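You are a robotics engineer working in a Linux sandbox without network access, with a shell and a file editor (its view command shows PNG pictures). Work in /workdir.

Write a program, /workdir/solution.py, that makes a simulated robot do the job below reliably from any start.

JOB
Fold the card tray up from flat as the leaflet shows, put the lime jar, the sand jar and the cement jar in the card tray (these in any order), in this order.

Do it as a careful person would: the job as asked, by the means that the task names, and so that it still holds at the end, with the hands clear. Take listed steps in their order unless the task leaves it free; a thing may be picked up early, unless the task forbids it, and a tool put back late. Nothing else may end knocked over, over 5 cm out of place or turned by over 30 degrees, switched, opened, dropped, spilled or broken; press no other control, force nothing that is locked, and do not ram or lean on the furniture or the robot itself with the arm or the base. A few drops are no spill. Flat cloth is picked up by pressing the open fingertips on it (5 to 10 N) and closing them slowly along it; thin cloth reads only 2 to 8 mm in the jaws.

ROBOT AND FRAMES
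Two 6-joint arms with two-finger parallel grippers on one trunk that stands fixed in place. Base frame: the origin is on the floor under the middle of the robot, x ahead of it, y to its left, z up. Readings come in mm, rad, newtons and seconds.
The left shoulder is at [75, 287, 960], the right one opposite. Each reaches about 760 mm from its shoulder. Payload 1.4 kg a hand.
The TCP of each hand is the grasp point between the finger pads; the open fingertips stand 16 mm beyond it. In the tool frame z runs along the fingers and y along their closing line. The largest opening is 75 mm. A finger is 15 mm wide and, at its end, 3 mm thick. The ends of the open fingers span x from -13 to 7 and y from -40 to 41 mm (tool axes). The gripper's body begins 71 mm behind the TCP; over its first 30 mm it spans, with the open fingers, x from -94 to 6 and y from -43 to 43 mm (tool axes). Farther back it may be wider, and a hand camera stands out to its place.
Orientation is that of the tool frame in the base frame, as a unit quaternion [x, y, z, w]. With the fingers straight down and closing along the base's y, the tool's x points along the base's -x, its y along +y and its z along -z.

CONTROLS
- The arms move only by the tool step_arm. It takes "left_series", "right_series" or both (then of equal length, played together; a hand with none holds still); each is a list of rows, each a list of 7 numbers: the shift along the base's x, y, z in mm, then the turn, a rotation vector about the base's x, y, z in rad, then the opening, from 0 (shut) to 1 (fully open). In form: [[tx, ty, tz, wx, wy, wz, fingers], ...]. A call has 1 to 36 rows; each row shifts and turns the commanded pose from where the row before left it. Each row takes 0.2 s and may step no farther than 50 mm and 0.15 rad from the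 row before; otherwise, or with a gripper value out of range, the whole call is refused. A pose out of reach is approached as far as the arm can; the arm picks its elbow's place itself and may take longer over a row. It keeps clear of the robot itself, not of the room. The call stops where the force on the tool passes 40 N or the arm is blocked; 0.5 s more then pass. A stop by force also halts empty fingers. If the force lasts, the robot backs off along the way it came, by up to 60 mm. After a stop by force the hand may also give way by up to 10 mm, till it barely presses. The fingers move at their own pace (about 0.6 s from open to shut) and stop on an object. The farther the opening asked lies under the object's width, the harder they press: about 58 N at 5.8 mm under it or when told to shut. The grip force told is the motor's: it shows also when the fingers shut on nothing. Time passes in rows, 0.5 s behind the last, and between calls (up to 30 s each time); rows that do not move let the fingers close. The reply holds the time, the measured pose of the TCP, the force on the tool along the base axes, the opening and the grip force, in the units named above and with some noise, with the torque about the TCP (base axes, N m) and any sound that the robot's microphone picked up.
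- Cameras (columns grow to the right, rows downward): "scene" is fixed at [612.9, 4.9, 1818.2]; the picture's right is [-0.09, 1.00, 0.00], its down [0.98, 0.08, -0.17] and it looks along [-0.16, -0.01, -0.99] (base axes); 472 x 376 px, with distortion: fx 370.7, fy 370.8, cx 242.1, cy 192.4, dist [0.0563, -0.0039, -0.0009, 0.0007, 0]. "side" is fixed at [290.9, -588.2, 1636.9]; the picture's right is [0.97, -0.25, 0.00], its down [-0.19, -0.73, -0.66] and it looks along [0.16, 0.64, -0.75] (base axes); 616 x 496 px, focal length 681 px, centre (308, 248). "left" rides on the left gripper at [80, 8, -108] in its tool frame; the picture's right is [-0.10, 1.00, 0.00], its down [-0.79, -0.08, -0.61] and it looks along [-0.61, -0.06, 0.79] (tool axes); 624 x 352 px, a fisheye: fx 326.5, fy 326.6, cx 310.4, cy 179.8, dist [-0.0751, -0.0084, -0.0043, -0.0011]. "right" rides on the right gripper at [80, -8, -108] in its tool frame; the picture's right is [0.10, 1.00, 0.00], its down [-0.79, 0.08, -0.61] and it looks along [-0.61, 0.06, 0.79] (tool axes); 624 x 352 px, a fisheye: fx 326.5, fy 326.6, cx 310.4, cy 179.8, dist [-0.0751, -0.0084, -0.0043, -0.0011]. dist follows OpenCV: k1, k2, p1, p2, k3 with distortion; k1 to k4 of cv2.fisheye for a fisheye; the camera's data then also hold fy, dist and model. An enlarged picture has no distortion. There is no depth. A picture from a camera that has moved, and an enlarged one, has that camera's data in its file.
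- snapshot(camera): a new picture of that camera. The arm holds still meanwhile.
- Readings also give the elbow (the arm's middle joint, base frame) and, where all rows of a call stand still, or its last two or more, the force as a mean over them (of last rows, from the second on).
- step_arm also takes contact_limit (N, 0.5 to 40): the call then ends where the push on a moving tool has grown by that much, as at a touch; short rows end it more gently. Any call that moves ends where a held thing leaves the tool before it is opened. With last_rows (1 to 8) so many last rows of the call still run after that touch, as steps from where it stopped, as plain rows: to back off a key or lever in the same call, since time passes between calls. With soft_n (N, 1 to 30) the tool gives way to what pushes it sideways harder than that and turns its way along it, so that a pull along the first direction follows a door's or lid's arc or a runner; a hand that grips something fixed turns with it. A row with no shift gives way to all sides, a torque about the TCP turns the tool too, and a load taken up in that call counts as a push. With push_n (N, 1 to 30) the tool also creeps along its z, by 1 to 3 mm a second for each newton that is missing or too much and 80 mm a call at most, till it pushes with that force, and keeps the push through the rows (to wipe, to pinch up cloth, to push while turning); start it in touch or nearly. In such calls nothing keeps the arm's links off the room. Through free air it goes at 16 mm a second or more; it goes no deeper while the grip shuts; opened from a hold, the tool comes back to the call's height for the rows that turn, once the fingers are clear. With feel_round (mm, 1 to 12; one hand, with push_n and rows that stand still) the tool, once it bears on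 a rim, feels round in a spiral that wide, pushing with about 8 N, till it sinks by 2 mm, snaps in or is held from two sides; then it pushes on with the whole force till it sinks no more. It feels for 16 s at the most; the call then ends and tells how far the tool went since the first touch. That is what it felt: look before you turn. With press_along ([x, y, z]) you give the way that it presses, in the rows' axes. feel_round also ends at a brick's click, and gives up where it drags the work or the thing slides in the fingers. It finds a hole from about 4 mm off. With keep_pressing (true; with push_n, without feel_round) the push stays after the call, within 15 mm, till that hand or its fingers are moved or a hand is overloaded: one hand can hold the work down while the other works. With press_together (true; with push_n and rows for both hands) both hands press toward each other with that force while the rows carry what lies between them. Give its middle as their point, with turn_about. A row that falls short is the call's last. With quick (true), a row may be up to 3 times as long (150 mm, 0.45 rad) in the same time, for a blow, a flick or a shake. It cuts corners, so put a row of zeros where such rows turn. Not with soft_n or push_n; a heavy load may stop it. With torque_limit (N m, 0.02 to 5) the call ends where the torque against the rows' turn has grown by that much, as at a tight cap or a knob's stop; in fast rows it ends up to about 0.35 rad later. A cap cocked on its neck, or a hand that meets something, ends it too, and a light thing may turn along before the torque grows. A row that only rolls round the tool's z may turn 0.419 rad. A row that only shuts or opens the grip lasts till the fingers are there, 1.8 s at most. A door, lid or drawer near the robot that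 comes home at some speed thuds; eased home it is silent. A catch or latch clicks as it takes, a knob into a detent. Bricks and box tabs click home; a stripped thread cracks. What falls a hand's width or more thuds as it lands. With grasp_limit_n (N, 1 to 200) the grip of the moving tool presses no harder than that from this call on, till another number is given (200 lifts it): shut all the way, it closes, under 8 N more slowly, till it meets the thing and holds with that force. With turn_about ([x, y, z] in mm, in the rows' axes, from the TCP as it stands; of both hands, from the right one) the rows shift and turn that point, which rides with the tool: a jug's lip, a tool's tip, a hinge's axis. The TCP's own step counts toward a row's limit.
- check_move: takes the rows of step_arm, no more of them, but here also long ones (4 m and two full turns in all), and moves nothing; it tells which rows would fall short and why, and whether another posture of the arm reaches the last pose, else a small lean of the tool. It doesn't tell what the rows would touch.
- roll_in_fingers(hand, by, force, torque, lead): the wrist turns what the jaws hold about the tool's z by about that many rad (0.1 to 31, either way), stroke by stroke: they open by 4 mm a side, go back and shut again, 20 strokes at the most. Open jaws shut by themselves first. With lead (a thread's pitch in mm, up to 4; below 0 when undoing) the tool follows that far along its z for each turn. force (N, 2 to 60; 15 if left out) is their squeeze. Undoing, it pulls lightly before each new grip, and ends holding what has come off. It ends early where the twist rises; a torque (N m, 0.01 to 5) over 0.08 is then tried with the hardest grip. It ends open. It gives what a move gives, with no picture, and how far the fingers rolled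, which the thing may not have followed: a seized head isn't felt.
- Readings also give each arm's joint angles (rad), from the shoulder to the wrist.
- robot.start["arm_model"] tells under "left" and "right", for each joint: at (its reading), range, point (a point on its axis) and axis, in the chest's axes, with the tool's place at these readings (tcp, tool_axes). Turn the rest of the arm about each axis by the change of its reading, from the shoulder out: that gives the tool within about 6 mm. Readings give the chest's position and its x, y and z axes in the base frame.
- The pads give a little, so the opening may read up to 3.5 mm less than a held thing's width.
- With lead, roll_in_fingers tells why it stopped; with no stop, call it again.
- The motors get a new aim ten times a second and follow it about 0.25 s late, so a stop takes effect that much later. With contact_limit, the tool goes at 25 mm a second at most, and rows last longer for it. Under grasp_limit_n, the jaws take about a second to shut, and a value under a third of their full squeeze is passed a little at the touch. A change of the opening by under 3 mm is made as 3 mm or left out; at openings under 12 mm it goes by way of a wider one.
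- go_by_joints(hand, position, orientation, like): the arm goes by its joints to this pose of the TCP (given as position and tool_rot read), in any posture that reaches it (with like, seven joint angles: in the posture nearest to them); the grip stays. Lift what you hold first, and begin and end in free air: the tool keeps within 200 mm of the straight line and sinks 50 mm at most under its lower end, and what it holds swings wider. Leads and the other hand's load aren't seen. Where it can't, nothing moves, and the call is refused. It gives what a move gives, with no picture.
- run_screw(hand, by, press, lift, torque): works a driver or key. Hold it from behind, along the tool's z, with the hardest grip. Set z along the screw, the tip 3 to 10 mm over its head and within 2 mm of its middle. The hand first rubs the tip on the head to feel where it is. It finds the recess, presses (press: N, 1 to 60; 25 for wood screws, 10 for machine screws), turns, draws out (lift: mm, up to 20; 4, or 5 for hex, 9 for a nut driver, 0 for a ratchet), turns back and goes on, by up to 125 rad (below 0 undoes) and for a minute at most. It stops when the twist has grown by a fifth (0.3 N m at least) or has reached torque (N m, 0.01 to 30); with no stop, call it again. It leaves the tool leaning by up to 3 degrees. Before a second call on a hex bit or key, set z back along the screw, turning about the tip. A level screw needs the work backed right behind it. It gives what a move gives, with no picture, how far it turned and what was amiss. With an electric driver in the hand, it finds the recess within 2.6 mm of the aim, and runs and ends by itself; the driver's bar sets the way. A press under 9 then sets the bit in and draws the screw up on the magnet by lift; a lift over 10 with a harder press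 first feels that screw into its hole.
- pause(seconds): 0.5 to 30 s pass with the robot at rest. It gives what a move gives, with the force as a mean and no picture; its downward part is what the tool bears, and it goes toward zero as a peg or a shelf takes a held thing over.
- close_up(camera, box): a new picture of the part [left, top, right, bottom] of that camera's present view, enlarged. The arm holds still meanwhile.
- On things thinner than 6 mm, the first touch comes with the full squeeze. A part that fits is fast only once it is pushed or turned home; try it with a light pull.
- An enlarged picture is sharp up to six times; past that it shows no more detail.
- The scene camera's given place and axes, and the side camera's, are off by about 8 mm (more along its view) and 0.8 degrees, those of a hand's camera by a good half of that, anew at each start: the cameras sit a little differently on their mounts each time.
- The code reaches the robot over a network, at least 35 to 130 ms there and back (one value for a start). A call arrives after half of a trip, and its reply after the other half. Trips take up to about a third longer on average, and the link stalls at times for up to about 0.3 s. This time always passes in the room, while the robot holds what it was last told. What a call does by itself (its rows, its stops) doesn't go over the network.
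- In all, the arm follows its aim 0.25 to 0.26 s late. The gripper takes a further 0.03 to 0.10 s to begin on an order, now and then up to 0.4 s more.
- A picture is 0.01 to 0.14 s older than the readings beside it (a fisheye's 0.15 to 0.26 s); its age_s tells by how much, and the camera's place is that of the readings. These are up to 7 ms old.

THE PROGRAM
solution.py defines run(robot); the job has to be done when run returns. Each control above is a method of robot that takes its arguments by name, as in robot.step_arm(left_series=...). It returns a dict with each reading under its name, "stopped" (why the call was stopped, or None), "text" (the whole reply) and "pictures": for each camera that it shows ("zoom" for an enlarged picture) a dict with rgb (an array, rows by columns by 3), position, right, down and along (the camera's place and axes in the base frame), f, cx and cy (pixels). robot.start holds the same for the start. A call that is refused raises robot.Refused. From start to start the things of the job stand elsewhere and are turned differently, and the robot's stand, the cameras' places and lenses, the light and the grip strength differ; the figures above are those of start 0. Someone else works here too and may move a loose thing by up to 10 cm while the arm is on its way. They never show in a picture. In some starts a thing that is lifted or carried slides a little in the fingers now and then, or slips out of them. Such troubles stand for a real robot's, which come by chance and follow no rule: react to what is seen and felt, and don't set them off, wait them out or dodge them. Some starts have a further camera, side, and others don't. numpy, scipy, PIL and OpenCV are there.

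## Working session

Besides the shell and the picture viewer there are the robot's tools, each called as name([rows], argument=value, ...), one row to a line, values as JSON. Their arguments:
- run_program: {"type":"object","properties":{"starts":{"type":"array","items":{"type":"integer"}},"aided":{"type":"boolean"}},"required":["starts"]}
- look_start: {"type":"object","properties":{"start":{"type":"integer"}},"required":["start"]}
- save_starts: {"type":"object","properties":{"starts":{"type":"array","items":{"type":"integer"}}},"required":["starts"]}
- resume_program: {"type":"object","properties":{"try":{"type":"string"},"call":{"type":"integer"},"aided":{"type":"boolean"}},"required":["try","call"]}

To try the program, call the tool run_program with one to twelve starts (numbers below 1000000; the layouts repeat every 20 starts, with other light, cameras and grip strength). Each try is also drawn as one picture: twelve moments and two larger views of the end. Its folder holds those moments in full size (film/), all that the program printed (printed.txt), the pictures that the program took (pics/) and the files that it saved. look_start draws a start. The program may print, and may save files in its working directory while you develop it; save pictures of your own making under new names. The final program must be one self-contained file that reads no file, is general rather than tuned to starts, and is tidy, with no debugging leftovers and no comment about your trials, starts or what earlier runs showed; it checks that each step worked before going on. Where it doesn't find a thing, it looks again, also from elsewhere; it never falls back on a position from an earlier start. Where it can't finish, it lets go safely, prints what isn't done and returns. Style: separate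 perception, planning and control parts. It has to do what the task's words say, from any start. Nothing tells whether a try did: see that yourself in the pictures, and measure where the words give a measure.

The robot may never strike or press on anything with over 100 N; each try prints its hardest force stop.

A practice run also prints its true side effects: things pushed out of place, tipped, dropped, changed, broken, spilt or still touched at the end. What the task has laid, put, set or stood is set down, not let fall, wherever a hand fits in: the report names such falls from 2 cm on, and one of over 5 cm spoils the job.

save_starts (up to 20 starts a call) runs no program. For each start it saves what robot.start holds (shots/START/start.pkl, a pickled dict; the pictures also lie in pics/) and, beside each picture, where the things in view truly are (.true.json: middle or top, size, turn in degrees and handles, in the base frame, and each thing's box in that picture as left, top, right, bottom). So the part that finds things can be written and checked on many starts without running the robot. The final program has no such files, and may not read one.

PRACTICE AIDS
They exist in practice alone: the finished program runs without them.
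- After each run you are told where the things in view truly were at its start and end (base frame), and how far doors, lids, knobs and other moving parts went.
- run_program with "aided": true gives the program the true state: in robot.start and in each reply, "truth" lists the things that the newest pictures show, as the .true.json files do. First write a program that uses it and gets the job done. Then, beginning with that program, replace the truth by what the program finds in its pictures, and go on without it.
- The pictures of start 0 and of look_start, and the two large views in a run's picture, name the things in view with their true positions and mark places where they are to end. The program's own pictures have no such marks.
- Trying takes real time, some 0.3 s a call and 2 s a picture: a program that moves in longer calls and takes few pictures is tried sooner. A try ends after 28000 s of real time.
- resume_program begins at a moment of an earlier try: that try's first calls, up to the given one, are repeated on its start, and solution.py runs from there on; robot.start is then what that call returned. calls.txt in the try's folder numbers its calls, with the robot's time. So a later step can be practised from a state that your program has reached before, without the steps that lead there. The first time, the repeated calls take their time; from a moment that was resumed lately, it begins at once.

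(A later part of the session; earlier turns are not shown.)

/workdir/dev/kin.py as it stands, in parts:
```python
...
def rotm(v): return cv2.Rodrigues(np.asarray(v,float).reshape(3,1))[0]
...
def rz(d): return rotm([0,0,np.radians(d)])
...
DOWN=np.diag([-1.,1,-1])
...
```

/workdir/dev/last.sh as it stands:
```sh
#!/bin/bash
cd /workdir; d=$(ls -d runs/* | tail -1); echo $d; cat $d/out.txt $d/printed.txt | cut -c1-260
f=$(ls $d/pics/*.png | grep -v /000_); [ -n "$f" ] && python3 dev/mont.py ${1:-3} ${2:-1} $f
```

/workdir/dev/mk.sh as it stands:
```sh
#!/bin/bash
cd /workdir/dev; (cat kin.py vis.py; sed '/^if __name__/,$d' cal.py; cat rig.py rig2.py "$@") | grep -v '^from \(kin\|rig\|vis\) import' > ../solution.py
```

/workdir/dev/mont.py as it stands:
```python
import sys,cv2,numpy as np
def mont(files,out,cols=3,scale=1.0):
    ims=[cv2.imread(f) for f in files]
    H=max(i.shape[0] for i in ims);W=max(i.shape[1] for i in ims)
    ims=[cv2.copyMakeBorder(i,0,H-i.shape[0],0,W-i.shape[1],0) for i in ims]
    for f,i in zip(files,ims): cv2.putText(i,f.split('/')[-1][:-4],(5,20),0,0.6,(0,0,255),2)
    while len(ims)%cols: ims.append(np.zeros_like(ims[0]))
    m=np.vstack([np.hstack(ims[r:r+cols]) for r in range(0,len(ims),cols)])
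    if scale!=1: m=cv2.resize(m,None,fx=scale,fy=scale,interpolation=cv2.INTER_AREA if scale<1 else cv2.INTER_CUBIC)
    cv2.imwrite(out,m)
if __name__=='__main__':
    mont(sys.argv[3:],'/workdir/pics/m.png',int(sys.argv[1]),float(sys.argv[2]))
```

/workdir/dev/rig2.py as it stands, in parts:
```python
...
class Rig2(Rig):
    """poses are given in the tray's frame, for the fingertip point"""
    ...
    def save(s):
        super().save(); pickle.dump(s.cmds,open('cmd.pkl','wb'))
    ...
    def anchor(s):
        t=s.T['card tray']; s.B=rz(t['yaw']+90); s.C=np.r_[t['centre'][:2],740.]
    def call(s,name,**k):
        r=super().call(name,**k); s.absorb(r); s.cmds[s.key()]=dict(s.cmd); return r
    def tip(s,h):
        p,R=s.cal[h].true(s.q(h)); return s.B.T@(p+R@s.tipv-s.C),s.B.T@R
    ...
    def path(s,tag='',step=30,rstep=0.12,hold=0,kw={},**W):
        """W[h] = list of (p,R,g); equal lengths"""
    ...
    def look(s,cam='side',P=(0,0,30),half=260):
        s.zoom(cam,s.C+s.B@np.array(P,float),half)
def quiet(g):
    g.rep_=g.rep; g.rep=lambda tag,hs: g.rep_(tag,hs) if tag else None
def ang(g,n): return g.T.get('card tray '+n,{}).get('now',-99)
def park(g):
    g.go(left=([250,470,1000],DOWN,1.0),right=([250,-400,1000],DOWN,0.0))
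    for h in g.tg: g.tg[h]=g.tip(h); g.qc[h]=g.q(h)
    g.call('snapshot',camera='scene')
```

run_program(starts=[8], aided=true)

```text
start 8: the program ran to its end; ended at 131 s after 67 calls; force stops 1, the hardest at 40 N; side effects: none; picture: runs/019_start8/film.png
truly, at the start (base frame, mm): card tray middle [365.0, 180.0, 741.0], turned -90.0 degrees; lime jar middle [323.0, -140.0, 777.0], turned -90.0 degrees; card tray inside top [369.0, 180.0, 743.0], turned -90.0 degrees; sand jar middle [405.0, -140.0, 777.0], turned -90.0 degrees; cement jar middle [487.0, -140.0, 777.0], turned -90.0 degrees; jar tray middle [405.0, -140.0, 745.0], turned -90.0 degrees; card tray front wall middle [269.0, 180.0, 741.0], turned to 0.0 degrees (shut 90.0, open 0.0); card tray right inner wall middle [365.0, -22.0, 741.0], turned to 0.0 degrees (shut 90.0, open 0.0); card tray right front ear middle [271.0, 45.0, 741.0], turned to 0.0 degrees (shut 90.0, open 0.0); card tray right wall top middle [365.0, 10.0, 741.0], turned to 0.0 degrees (shut 90.0, open 0.0); card tray right outer wall middle [365.0, 42.0, 741.0], turned to 0.0 degrees (shut 90.0, open 0.0); card tray back wall middle [461.0, 180.0, 741.0], turned to 0.0 degrees (shut 90.0, open 0.0); card tray left front ear middle [271.0, 315.0, 741.0], turned to 0.0 degrees (shut 90.0, open 0.0); card tray left outer wall middle [365.0, 318.0, 741.0], turned to 0.0 degrees (shut 90.0, open 0.0); card tray right back ear middle [459.0, 45.0, 741.0], turned to 0.0 degrees (shut 90.0, open 0.0); card tray left wall top middle [365.0, 350.0, 741.0], turned to 0.0 degrees (shut 90.0, open 0.0)
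truly, at the end (base frame, mm): card tray middle [344.0, 181.0, 741.0], turned -90.0 degrees; lime jar middle [323.0, -140.0, 777.0], turned -90.0 degrees; card tray inside top [348.0, 181.0, 743.0], turned -90.0 degrees; sand jar middle [405.0, -140.0, 777.0], turned -90.0 degrees; cement jar middle [487.0, -140.0, 777.0], turned -90.0 degrees; card tray back wall middle [440.0, 181.0, 742.0], turned to 0.1 degrees (shut 90.0, open 0.0); card tray right back ear middle [438.0, 46.0, 742.0], turned to 0.2 degrees (shut 90.0, open 0.0); card tray left back ear middle [438.0, 315.0, 742.0], turned to 0.1 degrees (shut 90.0, open 0.0); card tray right outer wall middle [344.0, 43.0, 742.0], turned to 0.2 degrees (shut 90.0, open 0.0); card tray left outer wall middle [344.0, 318.0, 742.0], turned to 0.1 degrees (shut 90.0, open 0.0); card tray front wall middle [248.0, 181.0, 742.0], turned to 0.0 degrees (shut 90.0, open 0.0); card tray right wall top middle [344.0, 11.0, 742.0], turned to -0.0 degrees (shut 90.0, open 0.0); card tray left wall top middle [344.0, 350.0, 742.0], turned to -0.0 degrees (shut 90.0, open 0.0); card tray right inner wall middle [344.0, -21.0, 742.0], turned to -0.0 degrees (shut 90.0, open 0.0); card tray left inner wall middle [344.0, 382.0, 742.0], turned to -0.0 degrees (shut 90.0, open 0.0); card tray right front ear middle [250.0, 46.0, 742.0], turned to 0.1 degrees (shut 90.0, open 0.0)
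truly, parts that move: card tray front wall turns from 90 (shut) to 0 (open) degrees: 0 at the start, 0 to 0 on the way, 0 at the end; card tray right inner wall turns from 90 (shut) to 0 (open) degrees: 0 at the start, 0 to 0 on the way, -0 at the end; card tray right front ear turns from 90 (shut) to 0 (open) degrees: 0 at the start, 0 to 0.1 on the way, 0.1 at the end; card tray right wall top turns from 90 (shut) to 0 (open) degrees: 0 at the start, 0 to 0 on the way, -0 at the end; card tray right outer wall turns from 90 (shut) to 0 (open) degrees: 0 at the start, 0 to 0.2 on the way, 0.2 at the end; card tray back wall turns from 90 (shut) to 0 (open) degrees: 0 at the start, 0 to 7.1 on the way, 0.1 at the end; card tray left front ear turns from 90 (shut) to 0 (open) degrees: 0 at the start, 0 to 0.1 on the way, 0.1 at the end; card tray left outer wall turns from 90 (shut) to 0 (open) degrees: 0 at the start, 0 to 0.2 on the way, 0.1 at the end
```

```bash
cd /workdir; bash dev/last.sh 3 1
```

```text
runs/019_start8
-3.5 8 B [128.4   2.6   0.4] A [55.9  4.5  2.1] tilt -2.8 w 58.9 6.0 -> 58.7 6.5
-2.5 8 B [128.3  -1.4   0.6] A [55.1  0.3  0.8] tilt -2.4 w 60.9 6.2 -> 60.8 7.1
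-1.5 8 B [129.5  -3.4   0.8] A [55.9 -2.5  0.5] tilt -1.3 w 67.5 9.6 -> 67.3 6.1
-0.5 8 B [129.5  -2.2   0.5] A [56.1 -2.   0.6] tilt -0.2 w 64.2 7.2 -> 64.1 4.6
-2 4 B [127.7  -2.6   0.3] A [53.5 -2.7  0.6] tilt -1.9 w 69.8 6.9 -> 69.7 5.8
-2 14 B [127.8  -2.6   0.7] A [54.2 -1.5  0.5] tilt -2.0 w 64.6 12.0 -> 64.3 6.1
-2.2 8 B [129.4  -2.3   0.3] A [55.6 -2.   0.9] tilt -2.0 w 67.3 5.9 -> 64.2 5.4
64 phi8  l [49.8 -1.3 -0.2] d[-4.6  1.  -3.2] Fs[ -0.3   0.3 -10.2] F[ -1.5  -1.  -11.5] w48 | tray [3, 0, 1] yaw 0 tilt 0  
65 phi14  l [43.6  0.2 -2.3] d[-10.8   2.5  -5.3] Fs[-0.   0.4 -8.7] F[ -2.1   1.9 -10.1] w29 | tray [5, 1, 1] yaw 0 tilt 0  
66 open  l [63.7 -1.4  2.8] d[ 9.3  0.9 -0.2] Fs[-1.9  0.3 -3.5] F[-1.7  0.2 -6.4] w74 | tray [5, 1, 1] yaw 0 tilt 0  
67 end  | tray [3, 1, 1] yaw 0 tilt 0  
```

```bash
cd /workdir; cat > dev/lg.py <<'E'
import pickle,sys,glob,numpy as np
np.set_printoptions(precision=1,suppress=True,linewidth=200)
d=sorted(glob.glob('/workdir/runs/*'))[-1] if len(sys.argv)<4 else glob.glob(f'/workdir/runs/{sys.argv[3]}*')[0]
st,log=pickle.load(open(d+'/log.pkl','rb'))
a,b=int(sys.argv[1]),int(sys.argv[2])
for i,(n,k,r) in enumerate(log,1):
    if r.get('stopped') or a<=i<=b:
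        T={t['name']:t for t in r.get('truth',[])}
        print(i,n,len(k.get('left_series',[])),r.get('t'),r.get('left_position'),r.get('left_ft_force'),r.get('left_ft_torque'),r.get('left_width'),r.get('left_finger_force'),T.get('card tray',{}).get('centre'),(r.get('stopped') or '')[:90])
E
python3 dev/lg.py 56 65
```

```text
14 step_arm 2 25.7 [457.9, 175.6, 763.4] [3.7, -1.4, 0.7] [0.0, 0.01, 0.04] 74.7 0.0 [365.0, 180.0, 741.0] stopped in row 2 (left hand): the force on the tool passed its limit at 40 N (the readings
56 step_arm 5 110.2 [445.9, 172.9, 761.0] [0.5, 0.5, 3.0] [-0.02, 0.08, 0.0] 74.8 0.1 [341.0, 180.0, 741.0] 
57 step_arm 2 111.1 [438.3, 174.5, 796.6] [1.4, -0.5, -1.6] [0.02, -0.05, 0.02] 74.9 0.0 [341.0, 180.0, 741.0] 
58 step_arm 3 112.3 [435.7, 173.0, 769.9] [-2.0, 0.4, 0.2] [0.03, -0.09, 0.0] 74.9 0.0 [341.0, 180.0, 741.0] 
59 step_arm 2 113.3 [434.6, 174.1, 762.3] [-0.7, 0.4, 3.7] [0.03, -0.1, 0.01] 74.8 0.1 [341.0, 180.0, 741.0] 
60 step_arm 4 114.6 [431.9, 172.1, 761.3] [3.4, -0.3, 2.3] [0.01, -0.07, 0.0] 75.0 0.8 [341.0, 180.0, 741.0] 
61 step_arm 7 116.6 [432.6, 172.7, 757.8] [0.8, 1.3, 12.9] [-0.03, -0.37, 0.06] 74.5 0.2 [341.0, 180.0, 741.0] 
62 step_arm 9 123.8 [432.4, 172.7, 757.8] [-0.9, 0.5, 13.1] [-0.01, 0.45, -0.03] 67.3 5.9 [343.0, 180.0, 741.0] 
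63 step_arm 2 125.2 [431.0, 172.5, 762.4] [0.8, 0.7, 12.6] [-0.05, 0.54, -0.05] 64.2 5.6 [343.0, 180.0, 741.0] 
64 step_arm 2 127.0 [423.6, 172.7, 764.8] [1.5, 1.0, 11.5] [0.01, 0.43, -0.06] 48.1 0.0 [344.0, 180.0, 741.0] 
65 step_arm 3 128.2 [415.5, 173.7, 766.1] [2.1, -1.9, 10.1] [0.06, 0.3, 0.01] 29.1 0.0 [346.0, 181.0, 741.0] 
```

```bash
cd /workdir; python3 dev/lg.py 6 10 012; python3 dev/lg.py 13 14 013; python3 dev/lg.py 6 21 016 | cut -c1-130
```

```text
6 step_arm 4 10.3 [456.8, 219.1, 755.8] [1.1, -0.2, 19.8] [0.05, 0.71, -0.14] 65.2 12.5 [366.0, 180.0, 741.0] 
7 close_up 0 None None None None None None [366.0, 180.0, 741.0] 
8 step_arm 3 11.6 [453.6, 218.7, 759.8] [3.3, 0.8, 20.3] [0.06, 0.97, -0.28] 65.0 12.0 [366.0, 180.0, 741.0] 
9 step_arm 3 12.8 [447.6, 218.6, 764.2] [3.9, 1.0, 20.4] [0.06, 0.99, -0.15] 64.6 10.0 [366.0, 180.0, 741.0] 
10 step_arm 4 15.1 [435.9, 219.7, 766.9] [0.6, -0.4, 17.2] [-0.04, 0.35, 0.03] 43.9 0.2 [364.0, 180.0, 742.0] 
13 step_arm 4 19.0 [451.5, 218.3, 790.3] [0.1, -0.2, 3.2] [0.05, 0.0, -0.05] 74.6 0.1 [365.0, 181.0, 741.0] stopped in row 4 (left hand): the arm was blocked (hand on something outside); the command
13 step_arm 4 23.8 [456.3, 221.9, 756.4] [4.3, -0.3, 16.1] [0.06, 0.58, -0.05] 56.6 7.0 [363.0, 181.0, 742.0] 
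14 step_arm 12 27.3 [437.8, 219.4, 787.3] [-0.5, -0.1, 1.6] [-0.02, -0.08, 0.0] 52.2 0.0 [357.0, 180.0, 741.0] stopped in row 12 (left hand): the arm was blocked; the commanded pose is now the measured
6 step_arm 8 135.1 [356.0, 145.2, 763.4] [4.7, -0.5, 0.9] [0.04, 0.15, 0.03] 8.5 1.9 [290.0, 130.0, 741.0] 
7 step_arm 8 137.3 [347.2, 143.4, 765.7] [1.9, 2.9, 8.2] [0.01, 0.8, -0.23] 2.8 22.4 [292.0, 130.0, 741.0] 
8 step_arm 6 139.1 [354.4, 147.1, 763.0] [-2.6, 1.0, 2.6] [0.01, 0.03, 0.07] 2.5 22.0 [292.0, 130.0, 741.0] 
9 step_arm 5 140.6 [356.8, 146.0, 764.1] [-0.3, -0.3, 1.6] [0.0, 0.02, -0.01] 74.7 0.1 [286.0, 130.0, 741.0] 
10 step_arm 6 142.5 [353.5, 146.6, 763.7] [0.8, -0.5, -2.3] [0.0, -0.04, 0.03] 39.0 0.7 [280.0, 129.0, 741.0] 
11 step_arm 8 144.7 [338.0, 143.5, 766.2] [-0.9, 0.3, 6.8] [-0.03, 0.15, 0.08] 2.2 50.3 [284.0, 130.0, 741.0] 
12 pause 0 175.2 [338.3, 143.3, 766.1] [-1.3, 1.3, 7.1] [0.05, 0.26, 0.0] 2.5 21.5 [284.0, 130.0, 741.0] 
13 step_arm 6 177.0 [346.6, 146.5, 763.8] [-2.9, 0.7, 3.6] [-0.1, 0.03, 0.09] 2.5 21.7 [284.0, 130.0, 741.0] 
14 step_arm 5 178.6 [348.7, 145.8, 764.4] [-1.1, -0.6, 1.0] [-0.01, 0.02, -0.01] 74.7 0.0 [281.0, 129.0, 741.0] 
15 step_arm 6 181.9 [345.0, 145.9, 763.3] [-2.8, 0.4, 1.1] [0.01, -0.01, 0.06] 11.9 1.5 [278.0, 129.0, 741.0] 
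16 step_arm 13 185.4 [325.9, 139.6, 766.7] [-0.1, 5.4, 9.5] [-0.31, 1.51, -0.26] 6.4 22.1 [281.0, 129.0, 742.0] 
17 step_arm 11 188.5 [342.9, 144.9, 764.2] [-2.9, 0.5, 2.4] [-0.12, -0.01, -0.02] 2.6 16.6 [281.0, 129.0, 741.0] 
18 step_arm 5 190.0 [343.4, 144.8, 763.4] [-2.6, 0.5, 0.9] [-0.04, -0.01, -0.01] 75.0 0.1 [280.0, 129.0, 741.0] 
19 step_arm 6 191.8 [343.0, 143.1, 763.3] [-2.3, 1.6, 1.4] [0.01, 0.01, -0.01] 43.1 0.1 [281.0, 129.0, 741.0] 
20 step_arm 13 195.2 [323.5, 138.6, 765.8] [0.1, 2.1, 11.6] [-0.18, 1.21, -0.07] 2.9 23.2 [280.0, 129.0, 741.0] 
21 pause 0 225.7 [323.3, 138.3, 765.9] [-0.8, 3.0, 10.9] [-0.17, 0.77, -0.13] 2.8 22.4 [280.0, 128.0, 741.0] 
```

```bash
cd /workdir/dev; cat > p1.py <<'E'
def retip(g,tv,h='left'):
    p,R=g.tg[h][:2]; g.tg[h]=(p+R@(np.array(tv,float)-g.tipv),R); g.tipv=np.array(tv,float)
def wall(g,sg,R0,v=0):
    name='back wall' if sg>0 else 'front wall'
    d=np.array([sg,0,0.]); ax=np.cross(d,[0,0,1]); fa=-np.sign(R0[:,1]@d)
    W=lambda: g.last['left_width']
    Rt=lambda phi: rotm(ax*np.radians(phi))@R0
    def P(a,z,phi,F,cmd=1): return (d*a+[0,v,z],Rt(phi),cmd,[0,0,-F])
    def grip(w): retip(g,[0,fa*w/2,16])
    grip(75)
    g.path('',left=P(54,70,-1.5,0))
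    g.path('',left=P(54,25,-1.5,0))
    a=54; th=0
    for i,(top,F,F2,lim) in enumerate(((22,22,18,16),(35,10,8,9),(38,10,8,9),(20,10,8,9))):
        g.path('',left=P(a,8,-1.5,0),step=5)
        g.path('',left=[P(a,3,-1.5,2),P(a,3,-1.5,F)],step=3,hold=1)
        w=58*np.cos(np.radians(th))+66.5-a
        g.tipv=np.array([0,fa*w/2,16])
        g.path('close',left=P(a,3,-1.5,F,0),hold=5,kw=dict(grasp_limit_n=lim))
        if W()<35: break
        g.tipv=np.array([0,fa*W()/2,16])
        g.path(f'lift{i}',left=P(a,3,top,F2,0),rstep=0.06,hold=1)
        if W()<35 and i>1: break
        g.tipv=np.array([0,fa*37.5,16])
        g.path('',left=P(a,3,top,4),hold=2)
        g.path('rel',left=P(a,3,-1.5,3))
        th=ang(g,name); a=66.5+58*np.cos(np.radians(th))-70
        g.path('',left=P(54,8,-1.5,0))
    retip(g,[0,0,16])
    def Q(t,w=0,F=2): return (d*66.5+[0,v,1.5]+Rt(t)@[0,0,-9],Rt(t),w,[0,0,-F])
    g.path('pinch',left=Q(0),hold=5,kw=dict(grasp_limit_n=40))
    g.path('over',left=[Q(t) for t in np.linspace(0,44,6)],hold=2)
    g.call('pause',seconds=30)
    g.path('back',left=[Q(t) for t in np.linspace(44,-12,6)])
    return Q
def shift(g,Q,to):
    g.anchor(); p,R=g.tip('left'); g.tg['left']=(p,R)
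    dv=g.B.T@(np.r_[to,740]-g.C)
    g.path('moved',left=(p+dv+[0,0,1],g.B.T@R,0),step=15,hold=2)
    p,R=g.tg['left']
    g.path('',left=(p,R,.5),hold=3)
    g.path('off',left=(p+R@[0,0,-80],R,.5))
    g.anchor(); g.tg['left']=g.tip('left')
E
cat > e15.py <<'E'
def run(robot):
    g=Rig2(robot,'start8'); quiet(g)
    park(g)
    Q=wall(g,1,rz(-90)@DOWN)
    shift(g,Q,[390,180])
    Q=wall(g,-1,rz(-90)@DOWN)
    shift(g,Q,[360,170])
    g.look(half=250)
    g.save()
E
bash mk.sh p1.py e15.py; python3 dry.py 8
```

```text
(no output)
```

```bash
cd /workdir; ls; ls dev runs; cat dev/mk.sh; cat dev/rig2.py; cat dev/p1.py; cat dev/e15.py
```

```text
dev
pics
runs
shots
solution.py
start0
tab.py
dev:
aik.py
cal.py
dry.py
e1.py
e10.py
e11.py
e12.py
e13.py
e14.py
e15.py
e2.py
e3.py
e4.py
e5.py
e6.py
e7.py
e8.py
e9.py
kin.py
last.sh
lg.py
lib0.py
mk.sh
mont.py
p1.py
rect.py
rig.py
rig2.py
t1.py
t2.py
t3.py
t4.py
t5.py
t6.py
t7.py
vis.py
x_start0.pkl
x_start8.pkl

runs:
002_start0
003_start0
004_start0
005_start0
005_start8
006_start0
007_start8
008_start8
009_start8
010_start8
011_start8
012_start8
013_start8
014_start8
015_start8
016_start8
017_start8
018_start19
019_start8
#!/bin/bash
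cd /workdir/dev; (cat kin.py vis.py; sed '/^if __name__/,$d' cal.py; cat rig.py rig2.py "$@") | grep -v '^from \(kin\|rig\|vis\) import' > ../solution.py
SHORT={'front wall':'F','back wall':'B','right front ear':'rfe','right back ear':'rbe','left front ear':'lfe','left back ear':'lbe','right outer wall':'ro','right wall top':'rt','right inner wall':'ri','left outer wall':'lo','left wall top':'lt','left inner wall':'li'}
KP=np.array([80,80,80,10,10,10.]); FLEX=np.array([.1,.1,.2,.4,.4,.1])
class Rig2(Rig):
    """poses are given in the tray's frame, for the fingertip point"""
    def __init__(s,robot,x):
        st0=pickle.load(open(f'/workdir/shots/{x[5:]}/start.pkl','rb'))
        if robot.start['t']>0: robot.start={**st0,**robot.start,'pictures':st0['pictures']}
        super().__init__(robot); s.cmds={}
        import glob
        for f in sorted(glob.glob('/workdir/runs/*/cmd.pkl')) if robot.start['t']>0 else []:
            c=pickle.load(open(f,'rb')).get(s.key())
            if c: s.cmd=c; s.say('resumed',f)
        X=pickle.load(open(f'/workdir/dev/x_{x}.pkl','rb'))
        s.cal={h:Cal(s.kin[h],h,X[h]) for h in X}
        s.short=-1; s.T={}; s.absorb(robot.start); s.anchor(); s.tipv=np.array([-1.,0,16])
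        s.qc={h:s.q(h) for h in X}
        s.tg={h:s.tip(h) for h in X}; s.F={h:np.zeros(3) for h in X}
    def key(s): return (round(s.last['t'],1),*s.last['left_position'],*s.last['right_position'])
    def save(s):
        super().save(); pickle.dump(s.cmds,open('cmd.pkl','wb'))
    def absorb(s,r):
        for t in r.get('truth',[]): s.T[t['name']]=t
        s.seen={t['name'] for t in r.get('truth',[])}
    def anchor(s):
        t=s.T['card tray']; s.B=rz(t['yaw']+90); s.C=np.r_[t['centre'][:2],740.]
    def call(s,name,**k):
        r=super().call(name,**k); s.absorb(r); s.cmds[s.key()]=dict(s.cmd); return r
    def tip(s,h):
        p,R=s.cal[h].true(s.q(h)); return s.B.T@(p+R@s.tipv-s.C),s.B.T@R
    def nominal(s,h,p,R,F=np.zeros(3)):
        Rw=s.B@R; pw=s.C+s.B@np.array(p,float)-Rw@s.tipv
        pn,Rn,q,e=s.cal[h].solve(pw,Rw,s.qc[h]); s.qc[h]=q
        if e>1 and s.short!=s.n: s.short=s.n; s.say('   IK short',h,round(e),np.degrees(q),p)
        if np.any(F):
            pp,RR,P,A,_=s.kin[h].chain(q); tau=np.cross(A,pp+RR@s.tipv-P)@(s.B@F)/1000
            pn,Rn=s.kin[h].fk(q+tau/KP+np.radians(FLEX)*tau)
        return pn,Rn
    def spring(s,h):
        q=s.q(h); pp,RR,P,A,_=s.kin[h].chain(q); pm,Rm=s.pose(h)
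        dq=np.linalg.solve(np.r_[np.cross(A,pp-P).T,A.T],np.r_[s.cmd[h][0]-pm,rv(s.cmd[h][1]@Rm.T)])
        J=np.cross(A,pp+RR@s.tipv-P)/1000; w=1/np.array([.5,.5,.5,.12,.12,.08])
        return s.B.T@np.linalg.lstsq(J*w[:,None],KP*dq*w,rcond=None)[0]
    def state(s):
        t=s.T['card tray']; d=s.B.T@(np.array(t['centre'])-s.C)
        return f"tray{'' if 'card tray' in s.seen else '?'} {d.round().astype(int).tolist()} yaw {t['yaw']+90:.0f} tilt {t['tilt']} "+' '.join(f"{b}={s.T['card tray '+a]['now']:.0f}{'' if 'card tray '+a in s.seen else '?'}" for a,b in SHORT.items() if 'card tray '+a in s.T and abs(s.T['card tray '+a]['now'])>=0.5)
    def rep(s,tag,hs):
        o=''
        for h in hs:
            p,R=s.tip(h); o+=f" {h[0]} {p} d{p-s.tg[h][0]} Fs{s.spring(h)} F{-s.B.T@s.last[h+'_ft_force']} w{s.last[h+'_width']:.0f}"
        txt=s.last['text']; snd=[l for l in txt.split('\n') if 'sound' in l or 'hear' in l or 'click' in l or 'short' in l]
        s.say(s.n,tag,o,'|',s.state(),s.last['stopped'] or '',*snd)
    def path(s,tag='',step=30,rstep=0.12,hold=0,kw={},**W):
        """W[h] = list of (p,R,g); equal lengths"""
        W={h:(w if isinstance(w,list) else [w]) for h,w in W.items()}
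        rows={h:[] for h in W}
        for i in range(len(next(iter(W.values())))):
            n=1
            for h,w in W.items():
                p,R,g=w[i][:3]; c,Rc=s.tg[h][:2]; F=np.array(w[i][3] if len(w[i])>3 else [0,0,0.])
                n=max(n,int(np.ceil(np.linalg.norm(F-s.F[h])/2.5)),int(np.ceil(np.linalg.norm(np.array(p)-c)/step)),int(np.ceil(np.linalg.norm(rv(R@Rc.T))/rstep)))
            for h,w in W.items():
                p,R,g=w[i][:3]; F=np.array(w[i][3] if len(w[i])>3 else [0,0,0.]); c,Rc=s.tg[h][:2]; p=np.array(p,float); d=rv(R@Rc.T)
                for j in range(1,n+1):
                    pn,Rn=s.nominal(h,c+(p-c)*j/n,rotm(d*j/n)@Rc,s.F[h]+(F-s.F[h])*j/n)
                    dp=pn-s.cmd[h][0]; dr=rv(Rn@s.cmd[h][1].T)
                    dp*=min(1,49/(np.linalg.norm(dp)+1e-9)); dr*=min(1,.149/(np.linalg.norm(dr)+1e-9))
                    rows[h].append([*map(float,dp),*map(float,dr),float(g)]); s.cmd[h]=(s.cmd[h][0]+dp,rotm(dr)@s.cmd[h][1])
                s.tg[h]=(p,R); s.g[h]=g; s.F[h]=F
        for h in W: rows[h]+=[[0,0,0,0,0,0,float(s.g[h])]]*hold
        N=len(next(iter(rows.values())))
        for i in range(0,N,36):
            r=s.call('step_arm',**{h+'_series':v[i:i+36] for h,v in rows.items()},**kw)
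            if r['stopped'] or 'out of reach' in r['text']:
                for h in W: s.cmd[h]=s.pose(h); s.tg[h]=s.tip(h); s.qc[h]=s.q(h); s.F[h]=np.zeros(3)
                break
        s.rep(tag,list(W)); return r
    def look(s,cam='side',P=(0,0,30),half=260):
        s.zoom(cam,s.C+s.B@np.array(P,float),half)
def quiet(g):
    g.rep_=g.rep; g.rep=lambda tag,hs: g.rep_(tag,hs) if tag else None
def ang(g,n): return g.T.get('card tray '+n,{}).get('now',-99)
def park(g):
    g.go(left=([250,470,1000],DOWN,1.0),right=([250,-400,1000],DOWN,0.0))
    for h in g.tg: g.tg[h]=g.tip(h); g.qc[h]=g.q(h)
    g.call('snapshot',camera='scene')
def retip(g,tv,h='left'):
    p,R=g.tg[h][:2]; g.tg[h]=(p+R@(np.array(tv,float)-g.tipv),R); g.tipv=np.array(tv,float)
def wall(g,sg,R0,v=0):
    name='back wall' if sg>0 else 'front wall'
    d=np.array([sg,0,0.]); ax=np.cross(d,[0,0,1]); fa=-np.sign(R0[:,1]@d)
    W=lambda: g.last['left_width']
    Rt=lambda phi: rotm(ax*np.radians(phi))@R0
    def P(a,z,phi,F,cmd=1): return (d*a+[0,v,z],Rt(phi),cmd,[0,0,-F])
    def grip(w): retip(g,[0,fa*w/2,16])
    grip(75)
    g.path('',left=P(54,70,-1.5,0))
    g.path('',left=P(54,25,-1.5,0))
    a=54; th=0
    for i,(top,F,F2,lim) in enumerate(((22,22,18,16),(35,10,8,9),(38,10,8,9),(20,10,8,9))):
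        g.path('',left=P(a,8,-1.5,0),step=5)
        g.path('',left=[P(a,3,-1.5,2),P(a,3,-1.5,F)],step=3,hold=1)
        w=58*np.cos(np.radians(th))+66.5-a
        g.tipv=np.array([0,fa*w/2,16])
        g.path('close',left=P(a,3,-1.5,F,0),hold=5,kw=dict(grasp_limit_n=lim))
        if W()<35: break
        g.tipv=np.array([0,fa*W()/2,16])
        g.path(f'lift{i}',left=P(a,3,top,F2,0),rstep=0.06,hold=1)
        if W()<35 and i>1: break
        g.tipv=np.array([0,fa*37.5,16])
        g.path('',left=P(a,3,top,4),hold=2)
        g.path('rel',left=P(a,3,-1.5,3))
        th=ang(g,name); a=66.5+58*np.cos(np.radians(th))-70
        g.path('',left=P(54,8,-1.5,0))
    retip(g,[0,0,16])
    def Q(t,w=0,F=2): return (d*66.5+[0,v,1.5]+Rt(t)@[0,0,-9],Rt(t),w,[0,0,-F])
    g.path('pinch',left=Q(0),hold=5,kw=dict(grasp_limit_n=40))
    g.path('over',left=[Q(t) for t in np.linspace(0,44,6)],hold=2)
    g.call('pause',seconds=30)
    g.path('back',left=[Q(t) for t in np.linspace(44,-12,6)])
    return Q
def shift(g,Q,to):
    g.anchor(); p,R=g.tip('left'); g.tg['left']=(p,R)
    dv=g.B.T@(np.r_[to,740]-g.C)
    g.path('moved',left=(p+dv+[0,0,1],g.B.T@R,0),step=15,hold=2)
    p,R=g.tg['left']
    g.path('',left=(p,R,.5),hold=3)
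    g.path('off',left=(p+R@[0,0,-80],R,.5))
    g.anchor(); g.tg['left']=g.tip('left')
def run(robot):
    g=Rig2(robot,'start8'); quiet(g)
    park(g)
    Q=wall(g,1,rz(-90)@DOWN)
    shift(g,Q,[390,180])
    Q=wall(g,-1,rz(-90)@DOWN)
    shift(g,Q,[360,170])
    g.look(half=250)
    g.save()
```

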